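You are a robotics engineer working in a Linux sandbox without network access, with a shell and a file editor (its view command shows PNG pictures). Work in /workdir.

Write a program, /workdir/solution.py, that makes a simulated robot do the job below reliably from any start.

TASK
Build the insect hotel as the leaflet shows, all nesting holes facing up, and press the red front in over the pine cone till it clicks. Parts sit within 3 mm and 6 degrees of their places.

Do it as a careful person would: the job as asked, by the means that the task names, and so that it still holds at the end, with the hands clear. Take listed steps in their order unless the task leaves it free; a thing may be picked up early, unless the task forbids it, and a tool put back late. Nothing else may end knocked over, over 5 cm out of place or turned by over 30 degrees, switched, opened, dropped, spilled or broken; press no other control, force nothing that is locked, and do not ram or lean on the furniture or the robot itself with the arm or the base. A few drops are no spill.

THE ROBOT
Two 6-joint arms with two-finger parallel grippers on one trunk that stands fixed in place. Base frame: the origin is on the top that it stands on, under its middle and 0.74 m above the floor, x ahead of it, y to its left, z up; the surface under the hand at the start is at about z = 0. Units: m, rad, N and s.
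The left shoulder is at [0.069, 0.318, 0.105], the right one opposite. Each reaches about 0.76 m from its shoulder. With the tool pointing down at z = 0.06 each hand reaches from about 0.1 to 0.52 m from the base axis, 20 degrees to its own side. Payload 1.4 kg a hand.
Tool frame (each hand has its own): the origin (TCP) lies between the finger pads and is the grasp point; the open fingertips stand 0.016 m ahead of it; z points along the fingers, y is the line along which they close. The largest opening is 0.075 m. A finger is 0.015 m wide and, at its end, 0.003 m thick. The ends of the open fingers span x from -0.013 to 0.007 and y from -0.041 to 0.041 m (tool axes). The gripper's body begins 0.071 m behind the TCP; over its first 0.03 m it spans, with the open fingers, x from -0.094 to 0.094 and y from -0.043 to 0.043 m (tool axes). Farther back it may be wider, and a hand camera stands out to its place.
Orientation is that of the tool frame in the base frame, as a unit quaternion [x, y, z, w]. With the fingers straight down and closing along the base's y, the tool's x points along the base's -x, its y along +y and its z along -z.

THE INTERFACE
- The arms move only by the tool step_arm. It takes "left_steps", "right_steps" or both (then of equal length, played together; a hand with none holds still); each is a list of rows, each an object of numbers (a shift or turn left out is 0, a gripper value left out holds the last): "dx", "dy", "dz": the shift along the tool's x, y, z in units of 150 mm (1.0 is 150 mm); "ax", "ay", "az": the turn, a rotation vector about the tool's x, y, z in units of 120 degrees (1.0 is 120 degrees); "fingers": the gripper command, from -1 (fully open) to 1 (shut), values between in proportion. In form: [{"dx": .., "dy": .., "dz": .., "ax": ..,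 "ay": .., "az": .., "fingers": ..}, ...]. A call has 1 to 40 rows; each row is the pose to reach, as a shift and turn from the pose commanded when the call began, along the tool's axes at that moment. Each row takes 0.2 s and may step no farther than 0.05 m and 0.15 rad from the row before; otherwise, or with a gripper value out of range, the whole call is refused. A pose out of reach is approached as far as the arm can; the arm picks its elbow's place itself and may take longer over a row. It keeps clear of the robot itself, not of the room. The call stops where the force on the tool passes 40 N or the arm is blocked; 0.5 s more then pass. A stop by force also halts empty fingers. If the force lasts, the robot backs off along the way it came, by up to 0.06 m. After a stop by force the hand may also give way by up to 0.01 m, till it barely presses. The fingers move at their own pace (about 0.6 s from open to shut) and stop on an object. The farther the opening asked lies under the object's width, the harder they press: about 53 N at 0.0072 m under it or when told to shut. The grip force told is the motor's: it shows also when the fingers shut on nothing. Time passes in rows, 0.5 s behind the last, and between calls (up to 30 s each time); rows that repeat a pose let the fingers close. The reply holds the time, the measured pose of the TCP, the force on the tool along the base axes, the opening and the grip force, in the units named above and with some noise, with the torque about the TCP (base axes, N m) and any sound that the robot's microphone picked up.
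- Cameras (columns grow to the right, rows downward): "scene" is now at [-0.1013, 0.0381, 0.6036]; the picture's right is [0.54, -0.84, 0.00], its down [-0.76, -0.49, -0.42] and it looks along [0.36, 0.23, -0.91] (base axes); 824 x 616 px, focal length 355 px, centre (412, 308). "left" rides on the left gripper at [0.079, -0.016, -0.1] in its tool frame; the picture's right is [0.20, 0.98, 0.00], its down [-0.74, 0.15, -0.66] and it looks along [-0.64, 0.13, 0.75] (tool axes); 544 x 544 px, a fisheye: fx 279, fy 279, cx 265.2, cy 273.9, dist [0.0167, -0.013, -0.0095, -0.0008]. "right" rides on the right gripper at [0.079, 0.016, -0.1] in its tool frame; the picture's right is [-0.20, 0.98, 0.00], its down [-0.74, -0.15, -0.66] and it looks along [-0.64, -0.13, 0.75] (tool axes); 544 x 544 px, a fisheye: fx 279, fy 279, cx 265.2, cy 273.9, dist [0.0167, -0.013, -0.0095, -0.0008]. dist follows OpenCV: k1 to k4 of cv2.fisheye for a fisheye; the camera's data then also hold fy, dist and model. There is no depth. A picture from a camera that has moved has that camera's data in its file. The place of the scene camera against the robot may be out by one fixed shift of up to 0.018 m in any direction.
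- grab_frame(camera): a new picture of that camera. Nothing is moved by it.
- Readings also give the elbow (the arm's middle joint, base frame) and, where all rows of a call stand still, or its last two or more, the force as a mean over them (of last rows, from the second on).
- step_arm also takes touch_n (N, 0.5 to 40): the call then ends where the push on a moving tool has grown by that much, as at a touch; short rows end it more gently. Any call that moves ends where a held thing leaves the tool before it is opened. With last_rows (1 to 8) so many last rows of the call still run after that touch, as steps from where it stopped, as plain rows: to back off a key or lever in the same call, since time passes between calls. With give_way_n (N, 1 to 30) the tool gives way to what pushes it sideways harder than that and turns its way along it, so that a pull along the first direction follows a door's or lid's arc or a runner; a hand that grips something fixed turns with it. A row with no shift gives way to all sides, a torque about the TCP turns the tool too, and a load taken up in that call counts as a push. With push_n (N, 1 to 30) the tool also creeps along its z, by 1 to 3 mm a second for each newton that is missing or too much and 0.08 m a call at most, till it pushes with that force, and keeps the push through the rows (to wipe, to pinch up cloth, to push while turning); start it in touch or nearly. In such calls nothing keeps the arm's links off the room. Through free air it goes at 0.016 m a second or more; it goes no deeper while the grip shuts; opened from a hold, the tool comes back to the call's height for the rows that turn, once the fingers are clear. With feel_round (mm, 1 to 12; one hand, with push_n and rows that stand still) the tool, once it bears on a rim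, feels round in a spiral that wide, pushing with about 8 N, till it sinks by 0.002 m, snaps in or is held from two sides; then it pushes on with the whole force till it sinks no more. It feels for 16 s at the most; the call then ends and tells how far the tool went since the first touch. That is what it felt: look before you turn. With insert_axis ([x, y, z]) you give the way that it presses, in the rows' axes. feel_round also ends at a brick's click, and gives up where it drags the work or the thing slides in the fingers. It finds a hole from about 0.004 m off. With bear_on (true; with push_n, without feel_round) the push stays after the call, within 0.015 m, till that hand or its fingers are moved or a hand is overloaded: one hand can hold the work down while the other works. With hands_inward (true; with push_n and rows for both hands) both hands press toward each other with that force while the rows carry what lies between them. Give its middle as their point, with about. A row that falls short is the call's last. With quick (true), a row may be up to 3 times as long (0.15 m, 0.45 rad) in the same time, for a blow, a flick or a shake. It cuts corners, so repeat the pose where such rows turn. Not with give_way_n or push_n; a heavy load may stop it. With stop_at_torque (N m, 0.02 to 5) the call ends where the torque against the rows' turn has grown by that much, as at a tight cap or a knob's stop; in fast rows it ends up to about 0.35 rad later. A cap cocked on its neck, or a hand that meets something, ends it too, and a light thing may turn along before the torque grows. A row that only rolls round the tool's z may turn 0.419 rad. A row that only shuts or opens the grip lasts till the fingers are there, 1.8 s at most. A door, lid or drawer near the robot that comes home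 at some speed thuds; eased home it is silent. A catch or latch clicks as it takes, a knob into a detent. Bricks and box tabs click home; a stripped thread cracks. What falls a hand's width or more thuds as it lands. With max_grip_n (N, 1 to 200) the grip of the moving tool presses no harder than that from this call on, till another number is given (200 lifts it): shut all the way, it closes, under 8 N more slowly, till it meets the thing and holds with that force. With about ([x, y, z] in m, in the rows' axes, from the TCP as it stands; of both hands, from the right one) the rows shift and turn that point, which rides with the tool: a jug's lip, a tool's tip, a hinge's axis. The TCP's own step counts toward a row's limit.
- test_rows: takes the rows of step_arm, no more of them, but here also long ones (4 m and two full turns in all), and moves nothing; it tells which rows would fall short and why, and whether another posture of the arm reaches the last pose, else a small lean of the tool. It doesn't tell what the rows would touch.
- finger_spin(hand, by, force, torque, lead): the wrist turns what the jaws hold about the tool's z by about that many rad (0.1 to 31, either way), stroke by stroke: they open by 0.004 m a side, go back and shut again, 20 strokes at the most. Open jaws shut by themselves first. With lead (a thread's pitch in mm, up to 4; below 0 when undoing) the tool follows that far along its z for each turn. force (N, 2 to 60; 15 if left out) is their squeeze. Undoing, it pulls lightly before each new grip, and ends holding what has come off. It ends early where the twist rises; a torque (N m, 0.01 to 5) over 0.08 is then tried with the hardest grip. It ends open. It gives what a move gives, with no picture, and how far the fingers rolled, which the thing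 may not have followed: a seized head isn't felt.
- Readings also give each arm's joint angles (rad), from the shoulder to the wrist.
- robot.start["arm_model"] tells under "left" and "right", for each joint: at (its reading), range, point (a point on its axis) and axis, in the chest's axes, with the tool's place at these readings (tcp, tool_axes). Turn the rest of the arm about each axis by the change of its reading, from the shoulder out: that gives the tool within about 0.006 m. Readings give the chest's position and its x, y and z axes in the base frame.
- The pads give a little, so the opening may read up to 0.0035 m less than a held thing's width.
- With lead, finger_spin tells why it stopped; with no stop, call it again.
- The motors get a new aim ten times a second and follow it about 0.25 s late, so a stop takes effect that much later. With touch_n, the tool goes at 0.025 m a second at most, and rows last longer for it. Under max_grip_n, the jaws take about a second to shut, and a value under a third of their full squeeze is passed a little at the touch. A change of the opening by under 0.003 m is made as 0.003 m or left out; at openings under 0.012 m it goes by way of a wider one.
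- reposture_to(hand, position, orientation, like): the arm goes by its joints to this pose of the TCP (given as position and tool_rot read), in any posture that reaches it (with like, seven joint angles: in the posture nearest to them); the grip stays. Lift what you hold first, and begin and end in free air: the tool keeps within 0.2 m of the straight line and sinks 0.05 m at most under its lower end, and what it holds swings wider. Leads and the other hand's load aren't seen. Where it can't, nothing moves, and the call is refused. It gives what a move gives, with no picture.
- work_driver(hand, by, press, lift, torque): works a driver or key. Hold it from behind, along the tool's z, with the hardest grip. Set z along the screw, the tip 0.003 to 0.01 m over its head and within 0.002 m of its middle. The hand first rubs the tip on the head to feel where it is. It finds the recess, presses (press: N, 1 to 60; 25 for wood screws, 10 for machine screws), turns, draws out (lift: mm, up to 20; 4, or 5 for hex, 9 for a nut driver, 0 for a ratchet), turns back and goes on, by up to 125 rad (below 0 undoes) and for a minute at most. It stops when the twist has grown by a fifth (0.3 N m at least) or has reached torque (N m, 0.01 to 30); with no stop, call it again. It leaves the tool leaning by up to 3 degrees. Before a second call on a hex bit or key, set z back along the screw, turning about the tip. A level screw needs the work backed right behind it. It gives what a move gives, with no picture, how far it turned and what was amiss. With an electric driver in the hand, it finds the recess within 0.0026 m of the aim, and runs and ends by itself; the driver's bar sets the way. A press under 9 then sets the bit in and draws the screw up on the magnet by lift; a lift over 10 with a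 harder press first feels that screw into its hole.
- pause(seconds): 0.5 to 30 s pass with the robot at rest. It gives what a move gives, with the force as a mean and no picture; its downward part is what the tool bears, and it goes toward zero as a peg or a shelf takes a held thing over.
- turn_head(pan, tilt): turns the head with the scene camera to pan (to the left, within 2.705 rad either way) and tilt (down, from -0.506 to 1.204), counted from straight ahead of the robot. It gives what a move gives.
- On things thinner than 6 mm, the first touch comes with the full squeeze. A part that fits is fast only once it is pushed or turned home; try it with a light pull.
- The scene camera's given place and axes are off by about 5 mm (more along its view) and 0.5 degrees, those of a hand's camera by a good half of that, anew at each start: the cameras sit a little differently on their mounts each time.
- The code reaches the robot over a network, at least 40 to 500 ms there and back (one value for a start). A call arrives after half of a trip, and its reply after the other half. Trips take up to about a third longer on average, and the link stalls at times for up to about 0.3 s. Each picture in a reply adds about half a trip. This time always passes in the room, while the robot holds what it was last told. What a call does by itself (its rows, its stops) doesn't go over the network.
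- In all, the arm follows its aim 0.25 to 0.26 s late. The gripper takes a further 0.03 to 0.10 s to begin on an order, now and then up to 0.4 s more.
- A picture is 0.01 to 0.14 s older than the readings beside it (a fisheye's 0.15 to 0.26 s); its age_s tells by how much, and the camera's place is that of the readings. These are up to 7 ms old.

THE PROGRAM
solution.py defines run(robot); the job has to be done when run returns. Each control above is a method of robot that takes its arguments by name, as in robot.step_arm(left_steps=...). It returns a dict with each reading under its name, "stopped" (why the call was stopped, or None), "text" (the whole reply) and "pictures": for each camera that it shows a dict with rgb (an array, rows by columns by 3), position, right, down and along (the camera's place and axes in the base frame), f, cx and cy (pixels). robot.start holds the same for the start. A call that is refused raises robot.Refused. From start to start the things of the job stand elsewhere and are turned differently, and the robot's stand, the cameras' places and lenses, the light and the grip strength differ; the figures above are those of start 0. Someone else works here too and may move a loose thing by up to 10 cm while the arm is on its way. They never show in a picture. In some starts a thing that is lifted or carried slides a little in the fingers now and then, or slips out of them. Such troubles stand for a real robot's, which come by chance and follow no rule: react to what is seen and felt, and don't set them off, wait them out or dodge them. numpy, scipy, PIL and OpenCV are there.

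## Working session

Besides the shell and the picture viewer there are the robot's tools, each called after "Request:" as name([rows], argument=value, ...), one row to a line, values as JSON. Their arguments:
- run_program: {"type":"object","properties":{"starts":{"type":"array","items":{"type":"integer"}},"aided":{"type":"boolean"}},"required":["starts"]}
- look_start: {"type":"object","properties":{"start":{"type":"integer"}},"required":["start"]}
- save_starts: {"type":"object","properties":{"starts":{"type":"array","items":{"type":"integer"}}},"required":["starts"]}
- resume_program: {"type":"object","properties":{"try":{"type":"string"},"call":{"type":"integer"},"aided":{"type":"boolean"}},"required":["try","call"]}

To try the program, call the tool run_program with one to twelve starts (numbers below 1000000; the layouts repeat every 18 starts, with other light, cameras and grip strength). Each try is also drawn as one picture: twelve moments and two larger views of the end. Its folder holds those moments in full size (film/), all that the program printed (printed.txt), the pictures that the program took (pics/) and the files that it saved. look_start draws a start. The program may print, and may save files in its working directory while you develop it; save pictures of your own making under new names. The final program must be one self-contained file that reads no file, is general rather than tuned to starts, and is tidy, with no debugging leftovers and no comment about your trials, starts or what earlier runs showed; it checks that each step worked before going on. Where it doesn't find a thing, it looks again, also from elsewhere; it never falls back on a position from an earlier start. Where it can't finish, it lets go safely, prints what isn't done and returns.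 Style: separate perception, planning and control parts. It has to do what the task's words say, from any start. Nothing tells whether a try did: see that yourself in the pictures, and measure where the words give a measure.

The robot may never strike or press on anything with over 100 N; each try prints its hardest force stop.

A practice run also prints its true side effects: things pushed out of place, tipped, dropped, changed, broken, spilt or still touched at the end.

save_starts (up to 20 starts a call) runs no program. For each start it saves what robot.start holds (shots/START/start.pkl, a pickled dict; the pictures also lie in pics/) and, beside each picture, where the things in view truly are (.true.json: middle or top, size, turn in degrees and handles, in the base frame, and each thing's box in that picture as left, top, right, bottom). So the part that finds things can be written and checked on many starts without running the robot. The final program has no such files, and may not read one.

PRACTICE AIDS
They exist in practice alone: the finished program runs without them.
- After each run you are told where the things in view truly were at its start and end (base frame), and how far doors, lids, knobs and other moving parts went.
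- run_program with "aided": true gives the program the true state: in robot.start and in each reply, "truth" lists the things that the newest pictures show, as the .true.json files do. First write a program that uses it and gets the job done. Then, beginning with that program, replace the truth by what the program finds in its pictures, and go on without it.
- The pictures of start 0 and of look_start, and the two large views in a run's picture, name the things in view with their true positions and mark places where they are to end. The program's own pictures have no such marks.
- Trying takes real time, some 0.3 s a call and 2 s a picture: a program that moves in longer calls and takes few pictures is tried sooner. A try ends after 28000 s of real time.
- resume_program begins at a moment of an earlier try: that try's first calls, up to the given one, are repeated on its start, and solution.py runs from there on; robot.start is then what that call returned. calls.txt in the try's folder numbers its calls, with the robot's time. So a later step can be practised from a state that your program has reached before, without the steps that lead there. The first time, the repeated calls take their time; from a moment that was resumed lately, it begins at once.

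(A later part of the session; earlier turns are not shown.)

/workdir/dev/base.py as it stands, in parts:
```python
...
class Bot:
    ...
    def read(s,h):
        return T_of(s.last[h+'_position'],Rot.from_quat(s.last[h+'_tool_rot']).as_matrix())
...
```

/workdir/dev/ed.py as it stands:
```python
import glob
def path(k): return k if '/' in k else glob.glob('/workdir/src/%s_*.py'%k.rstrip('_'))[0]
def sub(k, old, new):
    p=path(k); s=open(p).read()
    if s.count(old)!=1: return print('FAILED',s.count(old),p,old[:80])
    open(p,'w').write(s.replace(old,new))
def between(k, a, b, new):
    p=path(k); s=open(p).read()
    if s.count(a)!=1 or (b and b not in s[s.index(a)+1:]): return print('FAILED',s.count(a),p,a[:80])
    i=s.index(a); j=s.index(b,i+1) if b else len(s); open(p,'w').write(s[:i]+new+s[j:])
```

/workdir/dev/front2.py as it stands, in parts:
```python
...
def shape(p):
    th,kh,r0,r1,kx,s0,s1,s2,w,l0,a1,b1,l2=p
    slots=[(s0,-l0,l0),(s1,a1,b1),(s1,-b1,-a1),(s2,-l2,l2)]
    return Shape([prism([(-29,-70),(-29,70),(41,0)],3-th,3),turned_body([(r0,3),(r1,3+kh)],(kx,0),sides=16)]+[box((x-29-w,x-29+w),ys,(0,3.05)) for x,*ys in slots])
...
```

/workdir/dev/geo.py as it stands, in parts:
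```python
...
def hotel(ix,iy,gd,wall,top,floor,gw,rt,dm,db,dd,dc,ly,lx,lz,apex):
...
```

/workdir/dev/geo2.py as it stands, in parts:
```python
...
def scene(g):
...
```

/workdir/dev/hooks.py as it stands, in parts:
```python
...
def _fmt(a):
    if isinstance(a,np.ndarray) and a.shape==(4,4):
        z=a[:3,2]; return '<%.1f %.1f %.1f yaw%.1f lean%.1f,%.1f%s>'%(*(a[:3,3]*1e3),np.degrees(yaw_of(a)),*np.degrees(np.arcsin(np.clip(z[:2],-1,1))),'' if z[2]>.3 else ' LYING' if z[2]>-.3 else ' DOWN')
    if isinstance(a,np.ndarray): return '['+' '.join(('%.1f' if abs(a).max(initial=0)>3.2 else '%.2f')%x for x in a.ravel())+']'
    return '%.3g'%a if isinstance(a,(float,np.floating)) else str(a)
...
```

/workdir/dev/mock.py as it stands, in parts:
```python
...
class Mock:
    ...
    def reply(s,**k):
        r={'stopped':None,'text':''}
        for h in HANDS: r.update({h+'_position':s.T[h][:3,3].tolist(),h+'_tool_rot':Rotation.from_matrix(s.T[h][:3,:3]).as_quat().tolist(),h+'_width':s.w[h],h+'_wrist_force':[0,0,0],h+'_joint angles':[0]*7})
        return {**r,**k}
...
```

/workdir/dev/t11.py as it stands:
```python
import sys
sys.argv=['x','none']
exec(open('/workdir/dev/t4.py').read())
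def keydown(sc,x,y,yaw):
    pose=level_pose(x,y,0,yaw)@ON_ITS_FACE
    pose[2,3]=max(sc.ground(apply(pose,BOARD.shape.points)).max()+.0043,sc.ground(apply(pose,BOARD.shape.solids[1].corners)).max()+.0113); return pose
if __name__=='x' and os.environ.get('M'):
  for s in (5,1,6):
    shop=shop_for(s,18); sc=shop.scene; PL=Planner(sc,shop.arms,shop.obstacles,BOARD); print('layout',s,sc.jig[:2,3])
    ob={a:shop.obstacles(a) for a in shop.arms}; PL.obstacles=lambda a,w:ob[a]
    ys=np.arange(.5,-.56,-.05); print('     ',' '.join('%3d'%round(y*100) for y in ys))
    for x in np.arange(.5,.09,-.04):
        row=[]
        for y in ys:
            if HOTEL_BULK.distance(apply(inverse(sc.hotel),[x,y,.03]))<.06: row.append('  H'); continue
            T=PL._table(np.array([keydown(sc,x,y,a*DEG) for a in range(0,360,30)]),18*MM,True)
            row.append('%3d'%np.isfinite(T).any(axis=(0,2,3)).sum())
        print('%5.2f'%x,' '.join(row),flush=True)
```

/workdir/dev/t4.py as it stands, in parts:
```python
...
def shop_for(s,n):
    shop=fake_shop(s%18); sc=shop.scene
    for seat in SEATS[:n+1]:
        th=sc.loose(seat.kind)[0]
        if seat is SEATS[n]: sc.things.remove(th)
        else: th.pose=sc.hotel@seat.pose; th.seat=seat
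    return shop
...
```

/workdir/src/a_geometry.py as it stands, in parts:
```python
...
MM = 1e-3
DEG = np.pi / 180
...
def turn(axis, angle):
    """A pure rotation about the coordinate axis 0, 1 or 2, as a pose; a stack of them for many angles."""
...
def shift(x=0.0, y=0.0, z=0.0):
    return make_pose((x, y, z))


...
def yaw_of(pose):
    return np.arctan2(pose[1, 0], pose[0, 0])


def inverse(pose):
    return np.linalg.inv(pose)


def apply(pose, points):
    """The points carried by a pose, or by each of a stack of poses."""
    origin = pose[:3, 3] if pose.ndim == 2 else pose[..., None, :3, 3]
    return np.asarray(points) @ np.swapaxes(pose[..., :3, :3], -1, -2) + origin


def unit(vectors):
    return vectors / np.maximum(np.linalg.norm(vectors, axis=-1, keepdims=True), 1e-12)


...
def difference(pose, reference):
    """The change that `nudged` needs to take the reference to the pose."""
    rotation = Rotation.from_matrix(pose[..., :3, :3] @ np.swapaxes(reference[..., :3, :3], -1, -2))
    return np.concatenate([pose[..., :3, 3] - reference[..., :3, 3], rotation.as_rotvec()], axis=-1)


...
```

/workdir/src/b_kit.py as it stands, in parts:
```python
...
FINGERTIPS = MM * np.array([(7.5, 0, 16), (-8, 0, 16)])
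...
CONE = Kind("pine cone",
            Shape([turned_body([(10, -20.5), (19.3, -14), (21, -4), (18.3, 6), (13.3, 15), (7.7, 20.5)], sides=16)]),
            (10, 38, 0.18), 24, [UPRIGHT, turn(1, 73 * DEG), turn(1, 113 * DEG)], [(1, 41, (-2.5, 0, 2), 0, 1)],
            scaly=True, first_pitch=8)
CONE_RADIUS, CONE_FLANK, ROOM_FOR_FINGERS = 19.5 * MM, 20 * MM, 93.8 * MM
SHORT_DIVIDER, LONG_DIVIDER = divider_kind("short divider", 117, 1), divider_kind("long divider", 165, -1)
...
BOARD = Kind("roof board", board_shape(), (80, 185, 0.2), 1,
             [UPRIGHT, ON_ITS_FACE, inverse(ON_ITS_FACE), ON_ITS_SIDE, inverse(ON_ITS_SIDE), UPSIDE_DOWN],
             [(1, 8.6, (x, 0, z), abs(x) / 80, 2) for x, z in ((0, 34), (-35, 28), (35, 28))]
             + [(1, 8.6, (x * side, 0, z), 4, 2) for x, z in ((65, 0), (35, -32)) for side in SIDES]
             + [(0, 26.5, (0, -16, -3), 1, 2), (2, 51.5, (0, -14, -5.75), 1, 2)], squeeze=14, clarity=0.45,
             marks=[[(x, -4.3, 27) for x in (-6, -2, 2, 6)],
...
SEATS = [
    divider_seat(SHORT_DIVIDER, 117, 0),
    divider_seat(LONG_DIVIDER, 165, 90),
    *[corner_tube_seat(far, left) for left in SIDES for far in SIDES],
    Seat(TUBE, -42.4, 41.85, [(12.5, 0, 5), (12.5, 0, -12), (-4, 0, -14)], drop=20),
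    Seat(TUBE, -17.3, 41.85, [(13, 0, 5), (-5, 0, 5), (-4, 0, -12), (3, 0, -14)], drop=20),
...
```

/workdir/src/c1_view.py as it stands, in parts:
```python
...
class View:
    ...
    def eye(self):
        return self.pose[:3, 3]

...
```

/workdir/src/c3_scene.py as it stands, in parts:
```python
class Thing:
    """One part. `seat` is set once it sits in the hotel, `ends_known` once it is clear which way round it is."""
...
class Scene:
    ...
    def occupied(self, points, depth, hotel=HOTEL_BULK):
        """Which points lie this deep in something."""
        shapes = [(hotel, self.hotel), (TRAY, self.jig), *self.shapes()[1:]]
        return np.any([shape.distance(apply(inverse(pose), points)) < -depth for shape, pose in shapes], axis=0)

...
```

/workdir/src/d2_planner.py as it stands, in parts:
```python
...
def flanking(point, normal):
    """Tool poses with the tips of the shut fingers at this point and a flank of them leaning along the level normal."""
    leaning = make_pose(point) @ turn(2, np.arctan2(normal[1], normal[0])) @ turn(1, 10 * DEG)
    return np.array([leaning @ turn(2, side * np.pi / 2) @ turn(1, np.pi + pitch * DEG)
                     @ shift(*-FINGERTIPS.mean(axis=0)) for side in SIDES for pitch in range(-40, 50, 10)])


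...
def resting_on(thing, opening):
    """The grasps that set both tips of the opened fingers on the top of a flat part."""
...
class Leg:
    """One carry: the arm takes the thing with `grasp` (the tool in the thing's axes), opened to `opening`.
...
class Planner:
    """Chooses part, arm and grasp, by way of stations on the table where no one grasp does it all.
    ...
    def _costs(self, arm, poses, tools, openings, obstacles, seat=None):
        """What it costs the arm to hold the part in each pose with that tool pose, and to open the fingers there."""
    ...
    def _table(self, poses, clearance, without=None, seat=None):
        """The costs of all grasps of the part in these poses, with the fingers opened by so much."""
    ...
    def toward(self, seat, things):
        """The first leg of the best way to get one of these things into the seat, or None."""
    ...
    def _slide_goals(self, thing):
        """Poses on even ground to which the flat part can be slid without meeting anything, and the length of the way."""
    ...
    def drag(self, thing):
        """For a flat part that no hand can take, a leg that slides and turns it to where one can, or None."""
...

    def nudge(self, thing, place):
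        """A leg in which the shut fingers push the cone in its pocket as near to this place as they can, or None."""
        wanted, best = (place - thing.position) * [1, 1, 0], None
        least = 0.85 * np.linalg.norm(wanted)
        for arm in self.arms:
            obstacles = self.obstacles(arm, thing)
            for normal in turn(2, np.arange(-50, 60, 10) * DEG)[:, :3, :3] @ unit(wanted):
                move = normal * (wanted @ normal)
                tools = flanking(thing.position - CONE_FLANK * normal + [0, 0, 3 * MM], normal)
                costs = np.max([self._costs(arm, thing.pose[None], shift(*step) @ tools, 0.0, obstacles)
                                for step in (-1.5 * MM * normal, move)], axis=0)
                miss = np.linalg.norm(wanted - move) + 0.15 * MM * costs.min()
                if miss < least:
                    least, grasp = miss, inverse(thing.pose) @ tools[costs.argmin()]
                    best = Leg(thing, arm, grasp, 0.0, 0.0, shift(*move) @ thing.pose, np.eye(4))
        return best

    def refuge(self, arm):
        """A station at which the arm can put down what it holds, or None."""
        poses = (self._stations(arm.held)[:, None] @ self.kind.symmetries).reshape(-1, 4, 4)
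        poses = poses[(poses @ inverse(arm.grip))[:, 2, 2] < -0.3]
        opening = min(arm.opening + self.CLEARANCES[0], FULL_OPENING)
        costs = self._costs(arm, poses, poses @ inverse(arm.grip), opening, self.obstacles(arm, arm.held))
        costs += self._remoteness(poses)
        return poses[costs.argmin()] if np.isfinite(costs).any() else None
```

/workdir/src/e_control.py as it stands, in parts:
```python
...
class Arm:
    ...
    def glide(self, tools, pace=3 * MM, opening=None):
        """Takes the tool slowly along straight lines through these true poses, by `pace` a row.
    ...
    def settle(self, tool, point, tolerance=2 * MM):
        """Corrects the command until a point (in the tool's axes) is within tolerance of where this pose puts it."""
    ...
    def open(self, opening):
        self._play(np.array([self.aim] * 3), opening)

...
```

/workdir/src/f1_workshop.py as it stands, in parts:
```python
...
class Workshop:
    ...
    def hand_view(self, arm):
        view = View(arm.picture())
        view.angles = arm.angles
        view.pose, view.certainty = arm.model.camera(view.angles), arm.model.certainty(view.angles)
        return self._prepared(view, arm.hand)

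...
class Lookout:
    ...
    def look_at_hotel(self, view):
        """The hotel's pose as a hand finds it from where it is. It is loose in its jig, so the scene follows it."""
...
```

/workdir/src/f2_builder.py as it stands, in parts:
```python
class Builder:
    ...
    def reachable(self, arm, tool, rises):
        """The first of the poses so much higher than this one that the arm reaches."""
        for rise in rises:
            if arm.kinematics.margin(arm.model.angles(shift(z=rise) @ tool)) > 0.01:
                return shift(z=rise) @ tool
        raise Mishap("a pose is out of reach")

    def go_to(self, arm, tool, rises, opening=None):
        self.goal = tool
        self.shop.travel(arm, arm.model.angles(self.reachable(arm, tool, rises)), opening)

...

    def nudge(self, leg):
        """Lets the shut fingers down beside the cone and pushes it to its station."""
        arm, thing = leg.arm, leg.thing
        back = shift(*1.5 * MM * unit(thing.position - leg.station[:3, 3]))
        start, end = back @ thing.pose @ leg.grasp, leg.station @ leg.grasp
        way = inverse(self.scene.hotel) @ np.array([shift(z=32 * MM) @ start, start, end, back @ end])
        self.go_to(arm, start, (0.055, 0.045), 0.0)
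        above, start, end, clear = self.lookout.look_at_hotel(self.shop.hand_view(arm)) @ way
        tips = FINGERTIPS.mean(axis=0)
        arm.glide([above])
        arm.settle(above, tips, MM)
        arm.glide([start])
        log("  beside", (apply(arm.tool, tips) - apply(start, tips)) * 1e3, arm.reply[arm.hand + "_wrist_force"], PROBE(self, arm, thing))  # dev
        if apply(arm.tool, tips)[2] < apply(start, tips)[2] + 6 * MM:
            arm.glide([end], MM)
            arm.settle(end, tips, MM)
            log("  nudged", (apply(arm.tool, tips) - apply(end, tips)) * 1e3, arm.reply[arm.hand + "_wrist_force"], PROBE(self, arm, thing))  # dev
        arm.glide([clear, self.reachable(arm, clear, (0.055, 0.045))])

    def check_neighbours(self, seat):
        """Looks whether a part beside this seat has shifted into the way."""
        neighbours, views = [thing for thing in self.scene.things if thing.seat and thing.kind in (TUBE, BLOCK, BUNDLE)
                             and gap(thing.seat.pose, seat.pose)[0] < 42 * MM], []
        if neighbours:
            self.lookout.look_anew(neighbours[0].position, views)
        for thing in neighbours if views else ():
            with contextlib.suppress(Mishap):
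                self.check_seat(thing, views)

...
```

```bash
cd /workdir && cat >> dev/hooks.py <<'E'
def PROBE(b,arm,thing): return ''
E
cat > dev/t17.py <<'E'
import sys
ARGS=sys.argv[1:]
exec(open('/workdir/dev/t11.py').read())
for s in map(int,ARGS):
    shop=shop_for(s,15); sc=shop.scene; place=(sc.hotel@SEATS[15].pose)[:3,3]
    for r in (3,5):
        o=''; t=time.time()
        for a in range(0,360,45):
            e=np.array([np.cos(a*DEG),np.sin(a*DEG),0])*r*MM
            th=Thing(CONE,shift(*e)@sc.hotel@SEATS[15].pose); th.seat=SEATS[15]; sc.things.append(th)
            leg=Planner(sc,shop.arms,shop.obstacles,CONE).nudge(th,place)
            o+=' | %d:'%a+('NONE' if leg is None else '%s p%d miss %.1f'%(leg.arm.hand[0],np.degrees(np.arccos(-(th.pose@leg.grasp)[2,2])),np.linalg.norm(leg.station[:3,3]-place)*1e3))
            sc.things.remove(th)
        print(s,r,o,'%.1fs'%((time.time()-t)/8),flush=True)
E
python dev/t17.py 0 1 4 2 16 10 6; grep -h "NOTE free" runs/03[89]*/log.txt runs/040*/log.txt | cut -c1-100
```

```text
0 3  | 0:l p22 miss 2.3 | 45:l p22 miss 0.0 | 90:l p22 miss 1.0 | 135:l p14 miss 0.0 | 180:l p10 miss 0.0 | 225:l p14 miss 0.0 | 270:l p22 miss 1.0 | 315:l p22 miss 0.0 0.2s
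0 5  | 0:NONE | 45:NONE | 90:l p22 miss 2.5 | 135:l p14 miss 0.9 | 180:NONE | 225:l p14 miss 0.9 | 270:l p22 miss 2.5 | 315:NONE 0.2s
1 3  | 0:l p10 miss 1.9 | 45:l p22 miss 0.0 | 90:l p22 miss 1.0 | 135:l p14 miss 0.0 | 180:l p22 miss 0.0 | 225:l p14 miss 0.0 | 270:l p22 miss 1.0 | 315:l p22 miss 0.0 0.2s
1 5  | 0:NONE | 45:NONE | 90:l p22 miss 2.5 | 135:l p14 miss 0.9 | 180:NONE | 225:l p14 miss 0.9 | 270:l p22 miss 2.5 | 315:NONE 0.2s
4 3  | 0:l p14 miss 1.9 | 45:l p22 miss 0.0 | 90:l p22 miss 1.0 | 135:l p14 miss 0.0 | 180:l p22 miss 0.0 | 225:l p14 miss 0.0 | 270:l p22 miss 1.0 | 315:l p10 miss 0.0 0.2s
4 5  | 0:NONE | 45:NONE | 90:l p22 miss 2.5 | 135:l p14 miss 0.9 | 180:NONE | 225:l p14 miss 0.9 | 270:l p22 miss 2.5 | 315:NONE 0.2s
2 3  | 0:l p14 miss 1.9 | 45:r p14 miss 0.0 | 90:l p22 miss 1.0 | 135:r p14 miss 0.0 | 180:l p22 miss 0.0 | 225:l p14 miss 0.0 | 270:l p22 miss 1.0 | 315:l p10 miss 0.0 0.2s
2 5  | 0:NONE | 45:NONE | 90:r p22 miss 2.5 | 135:r p14 miss 0.9 | 180:NONE | 225:l p14 miss 0.9 | 270:l p22 miss 2.5 | 315:NONE 0.2s
16 3  | 0:l p14 miss 1.9 | 45:r p14 miss 0.0 | 90:l p22 miss 1.0 | 135:r p14 miss 0.0 | 180:r p22 miss 0.0 | 225:l p14 miss 0.0 | 270:l p22 miss 1.0 | 315:l p10 miss 0.0 0.2s
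16 5  | 0:NONE | 45:NONE | 90:r p22 miss 2.5 | 135:r p14 miss 0.9 | 180:NONE | 225:l p14 miss 0.9 | 270:l p22 miss 2.5 | 315:NONE 0.2s
10 3  | 0:r p14 miss 1.9 | 45:r p14 miss 0.0 | 90:r p22 miss 1.0 | 135:r p14 miss 0.0 | 180:r p22 miss 0.0 | 225:r p14 miss 0.5 | 270:r p22 miss 1.0 | 315:r p22 miss 0.0 0.2s
10 5  | 0:NONE | 45:NONE | 90:r p22 miss 2.5 | 135:r p14 miss 0.9 | 180:NONE | 225:r p14 miss 0.9 | 270:l p22 miss 2.5 | 315:NONE 0.2s
6 3  | 0:r p14 miss 1.9 | 45:r p22 miss 0.0 | 90:r p22 miss 1.0 | 135:r p14 miss 0.0 | 180:r p22 miss 0.0 | 225:r p14 miss 0.0 | 270:r p22 miss 1.0 | 315:r p22 miss 0.0 0.2s
6 5  | 0:NONE | 45:NONE | 90:r p22 miss 2.5 | 135:r p14 miss 0.9 | 180:NONE | 225:r p14 miss 0.9 | 270:r p22 miss 2.5 | 315:NONE 0.2s
  92  452 NOTE free left true [1.66 -1.20 0.00] tilt 0 w 43.3
 109  506 NOTE free left true [-0.65 -0.38 0.00] tilt 0 w 44.1
  86  394 NOTE free left true [2.62 -2.42 0.00] tilt 0 w 43.2
  89  450 NOTE free left true [1.81 -0.85 0.00] tilt 0 w 44.5
  92  424 NOTE free left true [1.54 -0.58 0.00] tilt 0 w 44.4
 100  460 NOTE free left true [2.97 -1.02 0.00] tilt 0 w 43.9
 120  507 NOTE free left true [-0.06 0.81 0.00] tilt 0 w 46
 119  418 NOTE free left true [4.4 -3.9 0.0] tilt 0 w 43.7
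 111  550 NOTE free left true [-4.0 -2.7 0.0] tilt 0 w 43.9
 106  490 NOTE free right true [-0.88 0.32 0.00] tilt 0 w 43.2
 144  593 NOTE free left true [-1.28 -1.64 0.00] tilt 0 w 43.2
 106  319 NOTE free left true [-0.34 -0.64 0.00] tilt 0 w 43.5
 141  526 NOTE free left true [0.82 -0.20 0.00] tilt 0 w 43.2
 121  472 NOTE free left true [1.83 -2.51 0.00] tilt 0 w 43.8
 177  627 NOTE free left true [1.45 -1.65 0.00] tilt 0 w 43.8
 110  397 NOTE free left true [-0.01 -0.76 0.00] tilt 0 w 42.9
 145  515 NOTE free left true [1.08 0.49 0.00] tilt 0 w 43.5
 114  533 NOTE free left true [1.68 1.33 0.00] tilt 0 w 43.5
 141  551 NOTE free left true [0.61 -1.48 0.00] tilt 0 w 43.2
 109  276 NOTE free left true [-0.03 -0.48 0.00] tilt 0 w 43.4
 111  419 NOTE free left true [2.80 -0.39 0.00] tilt 0 w 44.2
 137  509 NOTE free left true [1.68 2.65 0.00] tilt 0 w 44.3
 103  464 NOTE free left true [1.72 1.40 0.00] tilt 0 w 44.3
 381 1192 NOTE free right true [-0.19 0.27 0.00] tilt 0 w 44
```

```bash
cd /workdir && cat > /tmp/e.py <<'E'
exec(open('/workdir/dev/ed.py').read())
between('d2','    def nudge(self, thing, place):','    def refuge(','''    def nudge(self, thing, place):
        """A leg in which the shut fingers push the cone in its pocket as near to this place as they can, or None."""
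        wanted, best = (place - thing.position) * [1, 1, 0], None
        normals = turn(2, np.arange(-50, 60, 10) * DEG)[:, :3, :3] @ unit(wanted)
        least = 0.85 * np.linalg.norm(wanted)
        for arm in self.arms:
            obstacles = self.obstacles(arm, thing)
            for normal, (height, radius) in itertools.product(normals, CONE_FLANKS):
                move = normal * (wanted @ normal)
                tools = flanking(thing.position - radius * normal + [0, 0, height], normal)
                costs = np.max([self._costs(arm, thing.pose[None], shift(*step) @ tools, 0.0, obstacles)
                                for step in (0.5 * MM * normal, move)], axis=0)
                miss = np.linalg.norm(wanted - move) + 0.15 * MM * costs.min() + 0.2 * (height - CONE_FLANKS[0, 0])
                if miss < least:
                    least, grasp = miss, inverse(thing.pose) @ tools[costs.argmin()]
                    best = Leg(thing, arm, grasp, 0.0, 0.0, shift(*move) @ thing.pose, np.eye(4))
        return best

''')
sub('b','CONE_RADIUS, CONE_FLANK, ROOM_FOR_FINGERS = 19.5 * MM, 20 * MM, 93.8 * MM','CONE_RADIUS, CONE_FLANKS, ROOM_FOR_FINGERS = 19.5 * MM, MM * np.array([(3, 20), (9, 18)]), 93.8 * MM')
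between('f2','    def nudge(self, leg):','    def check_neighbours(','''    def nudge(self, leg):
        """Lets the shut fingers down between the cone and the wall, and pushes the cone to its station."""
        arm, thing, tips = leg.arm, leg.thing, FINGERTIPS.mean(axis=0)
        back, up = shift(*1.5 * MM * unit(thing.position - leg.station[:3, 3])), shift(z=18 * MM)
        start, end = back @ thing.pose @ leg.grasp, leg.station @ leg.grasp
        way = inverse(self.scene.hotel) @ np.array([up @ up @ end, up @ end, up @ start, start, end, back @ end])
        self.go_to(arm, end, (0.055, 0.045), 0.0)
        above, *way_in, end, clear = self.lookout.look_at_hotel(self.shop.hand_view(arm)) @ way
        arm.glide([above])
        arm.settle(above, tips, MM)
        arm.glide(way_in)
        log("  beside", (apply(arm.tool, tips) - apply(way_in[-1], tips)) * 1e3, arm.reply[arm.hand + "_wrist_force"], PROBE(self, arm, thing))  # dev
        if apply(arm.tool, tips)[2] < apply(end, tips)[2] + 8 * MM:
            arm.glide([end], MM)
            arm.settle(end, tips, MM)
            log("  nudged", (apply(arm.tool, tips) - apply(end, tips)) * 1e3, arm.reply[arm.hand + "_wrist_force"], PROBE(self, arm, thing))  # dev
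        arm.glide([clear, self.reachable(arm, clear, (0.055, 0.045))])

''')
E
python /tmp/e.py; sed -i "s/'%s p%d miss %.1f'%(leg.arm.hand\[0\],/'%s h%d p%d miss %.1f'%(leg.arm.hand[0],round(apply(leg.grasp,FINGERTIPS.mean(0))[2]*1e3),/; s/for r in (3,5)/for r in (2.5,4,6)/" dev/t17.py; python dev/t17.py 0 2 6
```

```text
0 2.5  | 0:l h9 p22 miss 0.0 | 45:l h3 p22 miss 0.0 | 90:l h3 p22 miss 0.0 | 135:l h3 p14 miss 0.0 | 180:l h3 p10 miss 0.0 | 225:l h3 p14 miss 0.0 | 270:l h3 p22 miss 0.0 | 315:l h3 p22 miss 0.0 0.4s
0 4  | 0:l h9 p22 miss 0.0 | 45:l h3 p22 miss 0.0 | 90:l h9 p22 miss 0.0 | 135:l h3 p14 miss 0.0 | 180:l h3 p10 miss 0.0 | 225:l h3 p14 miss 0.0 | 270:l h9 p22 miss 0.0 | 315:l h3 p22 miss 0.0 0.4s
0 6  | 0:l h9 p22 miss 3.0 | 45:l h9 p22 miss 0.0 | 90:l h9 p22 miss 0.0 | 135:l h9 p14 miss 0.0 | 180:l h9 p14 miss 0.0 | 225:l h9 p14 miss 0.0 | 270:l h9 p22 miss 0.0 | 315:l h9 p22 miss 0.0 0.4s
2 2.5  | 0:l h9 p22 miss 0.0 | 45:r h3 p14 miss 0.0 | 90:l h3 p22 miss 0.0 | 135:r h3 p14 miss 0.0 | 180:l h3 p22 miss 0.0 | 225:l h3 p14 miss 0.0 | 270:l h3 p22 miss 0.0 | 315:l h3 p14 miss 0.0 0.4s
2 4  | 0:l h9 p22 miss 0.0 | 45:r h3 p14 miss 0.0 | 90:r h9 p22 miss 0.0 | 135:r h3 p14 miss 0.0 | 180:l h3 p22 miss 0.0 | 225:l h3 p14 miss 0.0 | 270:l h9 p22 miss 0.0 | 315:l h3 p10 miss 0.0 0.4s
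2 6  | 0:l h3 p10 miss 3.9 | 45:r h9 p14 miss 0.0 | 90:l h9 p22 miss 0.0 | 135:r h9 p14 miss 0.0 | 180:l h9 p22 miss 0.0 | 225:l h9 p14 miss 0.0 | 270:l h9 p22 miss 0.0 | 315:l h9 p10 miss 0.0 0.4s
6 2.5  | 0:r h9 p22 miss 0.0 | 45:r h3 p22 miss 0.0 | 90:r h3 p22 miss 0.0 | 135:r h3 p14 miss 0.0 | 180:r h3 p10 miss 0.0 | 225:r h3 p14 miss 0.0 | 270:r h3 p22 miss 0.0 | 315:r h3 p22 miss 0.0 0.4s
6 4  | 0:r h9 p22 miss 0.0 | 45:r h3 p22 miss 0.0 | 90:r h9 p22 miss 0.0 | 135:r h3 p14 miss 0.0 | 180:r h3 p22 miss 0.0 | 225:r h3 p14 miss 0.0 | 270:r h9 p22 miss 0.0 | 315:r h3 p22 miss 0.0 0.4s
6 6  | 0:r h3 p10 miss 3.9 | 45:r h9 p22 miss 0.0 | 90:r h9 p22 miss 0.0 | 135:r h9 p14 miss 0.0 | 180:r h9 p14 miss 0.0 | 225:r h9 p14 miss 0.0 | 270:r h9 p22 miss 0.0 | 315:r h9 p22 miss 0.0 0.4s
```

```bash
cd /workdir && cat > dev/t16.py <<'E'
import sys
ARGS=sys.argv[1:]
exec(open('/workdir/dev/t11.py').read())
def story(shop,th,seat,tag):
    sc=shop.scene; sc.things.append(th); PL=Planner(sc,shop.arms,shop.obstacles,th.kind); o=_fmt(th.pose); t=time.time()
    for k in range(3):
        leg=PL.toward(seat,[th])
        if leg: o+=' -> %s %s'%(leg.arm.hand,'scoop' if leg.is_scoop else 'grasp'); break
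        t1=time.time(); leg=PL.drag(th)
        if leg is None: o+=' NONE (%.0fs)'%(time.time()-t1); break
        tool=th.pose@leg.grasp
        o+=' drag %s by %s p%d (%.0fs)'%(leg.arm.hand,(difference(leg.station,th.pose)[[0,1,5]]*[1e3,1e3,57.3]).round(),np.degrees(np.arccos(-tool[2,2])),time.time()-t1)
        th.pose=keydown(sc,*leg.station[:2,3],yaw_of(leg.station))
    print(tag,o,'%.0fs'%(time.time()-t),flush=True); sc.things.remove(th)
rng=np.random.default_rng(int(ARGS[0]))
if ARGS[0]=='0':
    shop=shop_for(17,18)
    for a in (45,-45,135,-135): story(shop,Thing(BOARD,keydown(shop.scene,.12,.06,a*DEG)),SEATS[18],17)
for s in map(int,ARGS[1:]):
    shop=shop_for(s,18); sc=shop.scene; n=0
    while n<5:
        x,y,a=rng.uniform(.09,.48),rng.uniform(-.5,.5),rng.uniform(0,2*np.pi)
        p=keydown(sc,x,y,a)
        if p[2,3]>.026 or sc.occupied(apply(p,BOARD.shape.points),-0.001*0).sum()>3: continue
        PL=Planner(sc,shop.arms,shop.obstacles,BOARD); th=Thing(BOARD,p)
        if np.isfinite(PL._table(p[None],18*MM,th)).any(): continue
        n+=1; story(shop,th,SEATS[18],s)
E
(timeout 500 python dev/t16.py 0 5 > /tmp/a.txt 2>&1 &  timeout 500 python dev/t16.py 1 1 6 > /tmp/b.txt 2>&1; wait); cat /tmp/a.txt /tmp/b.txt
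```

```text
17 <120.0 60.0 11.3 yaw45.0 lean45.0,-45.0 LYING> NONE (1s) 8s
17 <120.0 60.0 11.3 yaw-45.0 lean-45.0,-45.0 LYING> NONE (1s) 8s
17 <120.0 60.0 11.3 yaw135.0 lean45.0,45.0 LYING> NONE (1s) 7s
17 <120.0 60.0 11.3 yaw-135.0 lean-45.0,45.0 LYING> -> left scoop 7s
5 <96.4 313.3 11.3 yaw-31.4 lean-31.4,-58.6 LYING> NONE (0s) 7s
5 <158.5 363.2 23.3 yaw-165.1 lean-14.9,75.1 LYING> drag left by [ 80. 120. -30.] p4 (1s) -> left scoop 14s
5 <138.5 170.6 16.3 yaw-127.0 lean-53.0,37.0 LYING> drag left by [-40. -40. -60.] p4 (1s) -> left scoop 14s
5 <122.8 332.6 11.3 yaw-76.6 lean-76.6,-13.4 LYING> NONE (0s) 7s
5 <183.4 376.5 23.3 yaw21.1 lean21.1,-68.9 LYING> drag left by [ 40. 120. -30.] p14 (1s) -> left scoop 14s
1 <100.7 253.5 11.3 yaw-166.3 lean-13.7,76.3 LYING> NONE (0s) 7s
1 <105.4 28.6 11.3 yaw165.4 lean14.6,75.4 LYING> NONE (1s) 7s
1 <114.3 141.3 11.3 yaw-53.1 lean-53.1,-36.9 LYING> drag left by [   0. -120.    0.] p14 (1s) -> left scoop 14s
1 <147.7 319.6 16.3 yaw-114.0 lean-66.0,24.0 LYING> NONE (1s) 8s
1 <164.6 -418.4 11.3 yaw-52.1 lean-52.1,-37.9 LYING> drag right by [ 80. 120.  30.] p4 (2s) -> right scoop 15s
6 <370.8 335.6 11.3 yaw101.5 lean78.5,11.5 LYING> drag left by [ 40. -40.  60.] p4 (1s) -> left scoop 14s
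6 <99.6 173.5 11.3 yaw-29.1 lean-29.1,-60.9 LYING> NONE (1s) 7s
6 <92.3 -237.5 11.3 yaw151.6 lean28.4,61.6 LYING> NONE (0s) 7s
6 <131.3 133.2 16.3 yaw137.0 lean43.0,47.0 LYING> drag right by [  0.  40. -30.] p35 (1s) drag left by [ 80. 120. -90.] p25 (1s) -> left scoop 21s
6 <202.2 282.8 16.3 yaw90.5 lean89.5,0.5 LYING> drag left by [-40. -40.   0.] p25 (1s) -> right scoop 14s
```

```bash
cd /workdir && cat > /tmp/d.py <<'E'
import sys
exec(open('/workdir/dev/t11.py').read())
for s,x,y,a in ((17,.12,.06,45),(17,.12,.06,-45),(17,.12,.06,135),(1,.105,.028,165),(1,.1477,.3196,-114),(6,.0996,.1735,-29)):
    shop=shop_for(s,18); sc=shop.scene; th=Thing(BOARD,keydown(sc,x,y,a*DEG)); sc.things.append(th)
    PL=Planner(sc,shop.arms,shop.obstacles,BOARD); g=resting_on(th,PL.DRAG_OPENING); goals,L=PL._slide_goals(th)
    lk=np.isfinite(PL._table(goals,PL.CLEARANCES[0],th)).any(axis=(0,2,3)) if len(goals) else np.zeros(0)
    print(s,x,y,a,len(g),len(goals),lk.sum(),[np.isfinite(PL._costs(arm,th.pose[None],th.pose@g,.03,shop.obstacles(arm,th))).sum() for arm in shop.arms], apply(inverse(sc.jig),th.position))
E
python /tmp/d.py; cat src/c3_scene.py | sed -n 1,161p
```

```text
17 0.12 0.06 45 32 6 0 [np.int64(5), np.int64(3)] [-0.18  0.04  0.01]
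17 0.12 0.06 -45 32 21 0 [np.int64(5), np.int64(3)] [-0.18  0.04  0.01]
17 0.12 0.06 135 32 21 0 [np.int64(5), np.int64(3)] [-0.18  0.04  0.01]
1 0.105 0.028 165 32 3 0 [np.int64(8), np.int64(9)] [-0.19 -0.19  0.01]
1 0.1477 0.3196 -114 32 4 3 [np.int64(2), np.int64(0)] [-0.15  0.1   0.02]
6 0.0996 0.1735 -29 32 2 0 [np.int64(8), np.int64(0)] [-0.2   0.35  0.01]


class Thing:
    """One part. `seat` is set once it sits in the hotel, `ends_known` once it is clear which way round it is."""

    def __init__(self, kind, pose):
        self.kind, self.pose = kind, pose
        self.seat, self.troubles = None, 0
        self.ends_known = kind.marks is None and kind is not CONE

    def turn_right_way_round(self, views, scene, lead=1.0):
        """Takes on the likeliest of the poses that differ only in where the holes or the key are.

        Returns those that the views don't rule out.
        """
        poses, others = self.pose @ self.kind.lookalikes, scene.shapes(self)
        verdicts = np.array([-1.0 if pose[2, 2] < -0.9 and scene.is_in_a_stand(pose)
                             else shows_marks(self.kind, pose, views, others) for pose in poses])
        second, best = np.sort(verdicts)[-2:]
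        self.pose, self.ends_known = poses[verdicts.argmax()], best >= max(1, second + 0.5) or second <= -lead < best
        if self.ends_known:
            views = best_views(views, self.kind.shape, self.pose, others)
            self.pose = Fit(self.kind.shape, self.pose, views, spread(2 * MM, 0.02), 6, others).pose
        return poses[verdicts > -1]

    @property
    def position(self):
        return self.pose[:3, 3]

    @property
    def corners(self):
        return apply(self.pose, self.kind.shape.corners)


class Scene:
    """All that is known about what stands where. `lost_at` tells for a kind of part where one was last lost."""

    ROBOT = [box((-130, 30), (-32, 32), (0, 750)), turned_body([(60, 0), (60, 60)])]
    ROBOT += [turned_body([(46, 0), (46, 140)], (60, y)) for y in (-300, 300)]
    ROBOT += [box((22, 98), (y - 102, y + 102), (0, 12)) for y in (-300, 300)]

    def __init__(self, hotel):
        self.jig = self.hotel = hotel
        self.robot = np.eye(4)
        self.things, self.lost_at = [], {}

    def move_hotel(self, pose):
        for thing in self.things:
            if thing.seat:
                thing.pose = pose @ inverse(self.hotel) @ thing.pose
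        self.hotel = pose

    def shapes(self, without=None):
        return [(HOTEL, self.hotel)] + [(thing.kind.shape, thing.pose) for thing in self.things if thing is not without]

    def bodies(self, without=None):
        """The corners of each convex body that an arm must keep off."""
        corners = np.vstack([np.zeros(3), *(apply(inverse(self.jig), thing.corners) for thing in self.loose())])
        farthest = (corners[corners[:, 0].argmax(), :2] / MM).round()
        groups = [(self.ROBOT, self.robot), (TRAY.solids + backdrop(*farthest), self.jig)]
        groups += [(shape.solids, pose) for shape, pose in self.shapes(without)]
        return [apply(pose, solid.corners) for solids, pose in groups for solid in solids]

    def occupied(self, points, depth, hotel=HOTEL_BULK):
        """Which points lie this deep in something."""
        shapes = [(hotel, self.hotel), (TRAY, self.jig), *self.shapes()[1:]]
        return np.any([shape.distance(apply(inverse(pose), points)) < -depth for shape, pose in shapes], axis=0)

    def off_the_mat(self, points):
        """How far the points lie beside the mat; negative over it."""
        local, corners = apply(inverse(self.jig), points)[..., :2], TRAY.solids[0].corners[:, :2]
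        return np.maximum(corners.min(axis=0) - local, local - corners.max(axis=0)).max(axis=-1)

    def ground(self, points):
        """The height of table, mat, rack or stands under these points."""
        local, heights = apply(inverse(self.jig), points)[..., :2], np.zeros(points.shape[:-1])
        for solid in TRAY.solids:
            low, high = solid.corners.min(axis=0), solid.corners.max(axis=0)
            heights[np.all((local > low[:2]) & (local < high[:2]), axis=-1)] = high[2]
        return heights

    def slope(self, point, radius):
        """A level vector toward where the ground around the point is higher; zero if it is even."""
        ring = apply(turn(2, np.arange(24) * 15 * DEG), [[1.0, 0, 0]])[:, 0]
        return (self.ground(point + radius * ring) @ ring).round(6)

    def is_in_a_stand(self, pose):
        beside = apply(pose, MM * np.array([(42 * end, 9 * side, -30 * pose[2, 2]) for end in SIDES for side in SIDES]))
        return np.mean(self.ground(beside) > (MAT_TOP + 9) * MM) >= 0.5

    def is_at_the_hotel(self, thing):
        """Whether the part is in the hotel, on it, or where a roof board is to go."""
        x, y, _ = apply(inverse(self.hotel), thing.position)
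        return HOTEL_BULK.distance(np.array([x, y, 0.03])) < (25 if x > GABLE_BASE * MM else 10) * MM

    def sits_well(self, thing, pose):
        """Whether a part in this pose would be in its seat."""
        error = inverse(self.hotel @ thing.seat.pose) @ pose
        is_upright = error[2, 2] > np.cos(8 * DEG)
        return np.linalg.norm(error[:2, 3]) < thing.seat.slack and error[2, 3] < 4 * MM and is_upright

    def empty_seats(self):
        return [seat for seat in SEATS if not any(thing.seat is seat for thing in self.things)]

    def loose(self, kind=None):
        return [thing for thing in self.things if not thing.seat and kind in (None, thing.kind)]

    def missing(self, kind):
        return sum(seat.kind is kind for seat in SEATS) - sum(thing.kind is kind for thing in self.things)


def grid(xs, ys, step):
    """Points at z = 0 that fill a rectangle."""
    return np.stack(np.meshgrid(np.arange(*xs, step), np.arange(*ys, step), [0.0]), axis=-1).reshape(-1, 3)


def table_colours(view, points):
    """The colours with which these points of the table show."""
    pixels = view.project(points[view.shows(points)]).astype(int)
    return view.rgb[pixels[:, 1], pixels[:, 0]].astype(float)


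def white_of(colours):
    """The bare table's colour, from samples of which some lie in shadow or on other things."""
    colours = colours[colours.min(axis=1) >= np.percentile(colours.min(axis=1), 40)] + 1
    return np.median(colours / colours[:, 1:2], axis=0) * np.median(colours[:, 1])


def find_hotel(view):
    """The hotel's pose on the table as the scene camera shows it, or None."""
    view.white = white_of(table_colours(view, grid((0.05, 0.16), (-0.2, 0.2), 0.01)))
    places = grid((0.15, 0.55), (-0.5, 0.5), 0.01)
    inside = grid((-0.06, 0.1), (-0.08, 0.09), 0.02) + [0, 0, 0.045]
    wooden = has_colour(view.tints(places[:, None] + inside), HOTEL_COLOUR).mean(axis=1)
    for _ in range(4):
        place = places[(wooden >= wooden.max() - 0.03)
                       & (np.linalg.norm(places - places[wooden.argmax()], axis=1) < 0.08)]
        fit = search(HOTEL, make_pose(place.mean(axis=0)), [view],
                     spread((0.02, 0.02, 0.01), (0.01, 0.01, 0.12)), tries=10)
        if fit.support > 0.5:
            return level_pose(*fit.pose[:2, 3], 0, yaw_of(fit.pose))
        wooden[np.linalg.norm(places - place.mean(axis=0), axis=1) < 0.1] = 0
    return None


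def find_mount(views, opening, mount):
    """A hand camera's pose in the tool's axes, from where the fingers show in its views."""
    views = [copy.copy(view) for view in views]
    for view in views:
        view.pose, view.blockers = mount, [(FINGER_RAIL, np.eye(4), 0.0)]
    fingers = Shape(finger_solids(opening, FINGER_LOOKS), spacing=2 * MM)
    return inverse(search(fingers, np.eye(4), views, spread(3 * MM, 0.005), tries=4).pose) @ mount


def arm_blockers(arm, camera):
    """The parts of an arm, as things that stand in a camera's way."""
    frames, gripper = arm.model.frames(arm.angles), gripper_shape(round(arm.opening, 3))
    blockers = [(shape, frames[joint], 5 * MM) for joint, shape in ARM_LINKS]
    if camera == arm.hand:
        return blockers + [(gripper, frames[-1], 1.5 * MM)]
    return blockers + [(gripper, frames[-1], 3 * MM), (CAMERA_MAST, frames[-1], 5 * MM)]
```

```bash
cd /workdir && for d in runs/033_* runs/041_*; do s=${d##*start}; echo "$s L$((s%18)): $(grep -a 'LEG roof board' $d/log.txt | sed -E 's/.*LEG roof board (l|r)[a-z]+ <([-0-9]+)[.0-9]* ([-0-9]+)[^>]*> grasp <[^>]*> to (None|<([-0-9]+)[.0-9]* ([-0-9]+)[.0-9]* [-0-9.]+ yaw([-0-9]+)[^>]*>)/\1(\2,\3)>(\5,\6,\7)/' | tr '\n' ' ')"; done; grep -a "plan roof" runs/041_start143/log.txt runs/033_start125/log.txt
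```

```text
120 L12: r(398,-238)>(305,-7,0) l(305,-7)>(,,) r(398,-174)>(317,-367,-120) r(317,-367)>(,,) 
121 L13: l(386,-74)>(,,) r(387,-139)>(290,30,60) l(290,30)>(,,) 
122 L14: r(401,-264)>(126,140,-30) l(126,140)>(,,) r(402,-331)>(202,-519,30) r(202,-519)>(,,) 
123 L15: r(401,-280)>(95,123,-30) l(95,123)>(,,) r(401,-344)>(187,-536,30) r(187,-536)>(,,) 
124 L16: r(400,-314)>(97,123,0) l(97,123)>(,,) r(400,-377)>(244,-491,-150) r(244,-491)>(,,) 
125 L17: r(395,-329)>(118,137,-30) l(118,137)>(,,) r(392,-265)>(90,-477,30) r(90,-477)>(,,) 
126 L0: l(345,-18)>(,,) r(343,-85)>(218,1,60) l(218,1)>(,,) 
127 L1: r(400,-127)>(304,72,30) l(304,72)>(,,) r(398,-66)>(274,42,60) l(274,42)>(,,) 
128 L2: r(394,-280)>(149,-149,-60) l(149,-149)>(,,) r(396,-345)>(181,-539,30) r(318,-466)>(211,-509,60) r(211,-509)>(,,) 
129 L3: r(387,-263)>(277,-172,-60) l(277,-172)>(,,) r(388,-328)>(187,-517,-150) r(187,-517)>(,,) 
139 L13: l(403,-54)>(,,) r(403,-120)>(307,49,60) l(307,49)>(,,) 
140 L14: r(408,-340)>(283,-185,-60) l(283,-185)>(,,) r(408,-274)>(207,-529,30) r(207,-529)>(,,) 
141 L15: r(415,-263)>(122,140,-30) l(122,140)>(,,) r(413,-326)>(217,-519,-150) r(217,-519)>(,,) 
142 L16: r(390,-318)>(146,-153,-60) l(146,-153)>(,,) r(390,-384)>(219,-558,-150) r(219,-558)>(,,) 
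143 L17: r(402,-261)>(122,139,-30) l(122,139)>(,,) r(401,-325)>(100,-475,30) r(100,-475)>(,,) 
145 L1: l(408,-84)>(,,) r(405,-139)>(282,-98,-60) l(282,-98)>(,,) l(281,-100)>(,,) r(407,-82)>(132,-143,30) l(132,-143)>(,,) 
146 L2: 
147 L3: r(389,-260)>(264,-172,-60) l(264,-172)>(,,) r(389,-326)>(188,-516,-150) r(188,-516)>(,,) 
148 L4: r(406,-243)>(354,-14,0) l(354,-14)>(,,) r(405,-180)>(311,-374,-120) r(311,-374)>(,,) 
149 L5: r(408,-257)>(282,-168,-60) l(282,-168)>(,,) r(408,-323)>(207,-513,-150) r(207,-513)>(,,) 
runs/041_start143/log.txt: 415 1228 plan roof board 2.81 [0.1 inf]
runs/041_start143/log.txt: 418 1248 plan roof board 2.83 [0.1 inf]
runs/041_start143/log.txt: 434 1292 plan roof board 0.167 [0.1 inf]
runs/041_start143/log.txt: 453 1356 plan roof board 2.83 [inf 0.1]
runs/041_start143/log.txt: 471 1399 plan roof board 0.166 [inf 0.1]
runs/033_start125/log.txt: 420 1391 plan roof board 2.81 [0.1 inf]
runs/033_start125/log.txt: 423 1412 plan roof board 2.82 [0.1 inf]
runs/033_start125/log.txt: 427 1439 plan roof board 2.92 [0.1 inf]
runs/033_start125/log.txt: 447 1487 plan roof board 0.167 [0.1 inf]
runs/033_start125/log.txt: 467 1555 plan roof board 2.81 [inf 0.1]
runs/033_start125/log.txt: 484 1594 plan roof board 0.167 [inf 0.1]
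```

```bash
cd /workdir && M=1 timeout 550 python dev/t11.py
```

```text
layout 5 [0.3  0.02]
       50  45  40  35  30  25  20  15  10   5   0  -5 -10 -15 -20 -25 -30 -35 -40 -45 -50 -55
 0.50  12  12  11  12  12  12  10   8   4   H   H   0   2   5   5   6   9  10  12  12  12  12
 0.46  12  12  12  12  12  12  11   9   8   H   H   H   6  10  11  12  10  10  12  12  12  12
 0.42  12  12  12  12  10  12  12  12   H   H   H   H   5  10  10  10   8  12  12  12  12  12
 0.38  12  10  12   9   5   8  10   H   H   H   H   H   H  11  12  12  11  12  12  12  12  12
 0.34  12   9  11  10   7   8   9   H   H   H   H   H   H  10  12  12  10  12  12  10  12  12
 0.30  12  10  12  12   8  10  10   H   H   H   H   H   H  10  10  12  10  12  12  10  12  12
 0.26  12  10  10   8   6   3   7   H   H   H   H   H   H  10   8   4  10  10  10  11  12  12
 0.22   8   7   8   5   4   0   2   H   H   H   H   H   H   6   6   6   9   7   6   8  10  10
 0.18   6   6   1   2   9   2   4   H   H   H   H   H   H   1   4   7   7   4   2   6   8  11
 0.14   6   2   1   0   2   3   2   0   2   1   2   4   1   0   2   6   3   0   1   4  10  12
 0.10   8   1   0   0   0   3   0   0   2   4   4   2   4   0   0   6   0   0   0   2  10  12
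layout 1 [0.3  0.22]
       50  45  40  35  30  25  20  15  10   5   0  -5 -10 -15 -20 -25 -30 -35 -40 -45 -50 -55
 0.50  12  12  10   8   4   H   H   0   2   6   6   6  10  10  12  12  12  12  12  12  12  12
 0.46  12  11  10   8   6   H   H   H   6  10  11  12  10  11  12  11  12  12  12  12  12  12
 0.42  10   8  10   8   H   H   H   H   5  10  11  11  10  12  12  12  11  12  12  12  12  12
 0.38   2   2   4   H   H   H   H   H   H  11  11  12  12  12  12  12  11  12  12  12  12  12
 0.34   7   6   6   H   H   H   H   H   H  12  12  12  12  12  12  12   9  12  12  10  12  12
 0.30  12  10   6   H   H   H   H   H   H  12  12  12  12  12  12  12   9  12  12  10  12  12
 0.26  12  10   6   H   H   H   H   H   H  12  10  12  12  12  12   7   6  12  10  12  12  12
 0.22   9   6   2   H   H   H   H   H   H  10  11  10  12  12  11   6   8   9  12  12  12  10
 0.18   6   2   1   H   H   H   H   H   H  11   8   9   9  10  10   7   6   9   6  10   8  11
 0.14   6   2   1   0   0   4   6   4   6   4   4   5   5   6   6   8   5   5   5   8  10  12
 0.10   6   1   0   0   0   2   3   1   2   5   5   5   4   1   5   6   3   0   0   2  10  12
layout 6 [ 0.3  -0.18]
       50  45  40  35  30  25  20  15  10   5   0  -5 -10 -15 -20 -25 -30 -35 -40 -45 -50 -55
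 0.50  12  12  12  12  12  12  11  12  12  12  10   8   4   H   H   0   2   3   3   5   8   6
 0.46  12  12  12  12  12  12  12  12  12  12  12  10   8   H   H   H   4   9  11  12   9  10
 0.42  12  12  12  12  10  12  12  12  12  12  12  12   H   H   H   H   3   8   8   9   8  11
 0.38  12  12  12  12  10  10  12  12  10  11  11   H   H   H   H   H   H  11  10  10  11  12
 0.34  12  10  12  12   8  12  12  12  10  11  10   H   H   H   H   H   H  10  10  10  12  12
 0.30  12  10  12  11   6  12  12  12  12  12  12   H   H   H   H   H   H  10   6  10  12  12
 0.26  12  12  10  10   4   7  10  12  12  12  12   H   H   H   H   H   H   4   6  10  12  12
 0.22  12  12  12   5   2   8  12  12  11   9  10   H   H   H   H   H   H   1   2   6  11  10
 0.18   8  10   6   5   3   7  10   7   7   8   6   H   H   H   H   H   H   0   1   4   8  10
 0.14  10   8   5   0   0   8   6   3   6   1   1   2   4   4   2   2   0   0   1   2   7  10
 0.10  10   2   0   0   0   6   5   1   4   5   5   5   2   0   0   2   0   0   0   1   8   8
```

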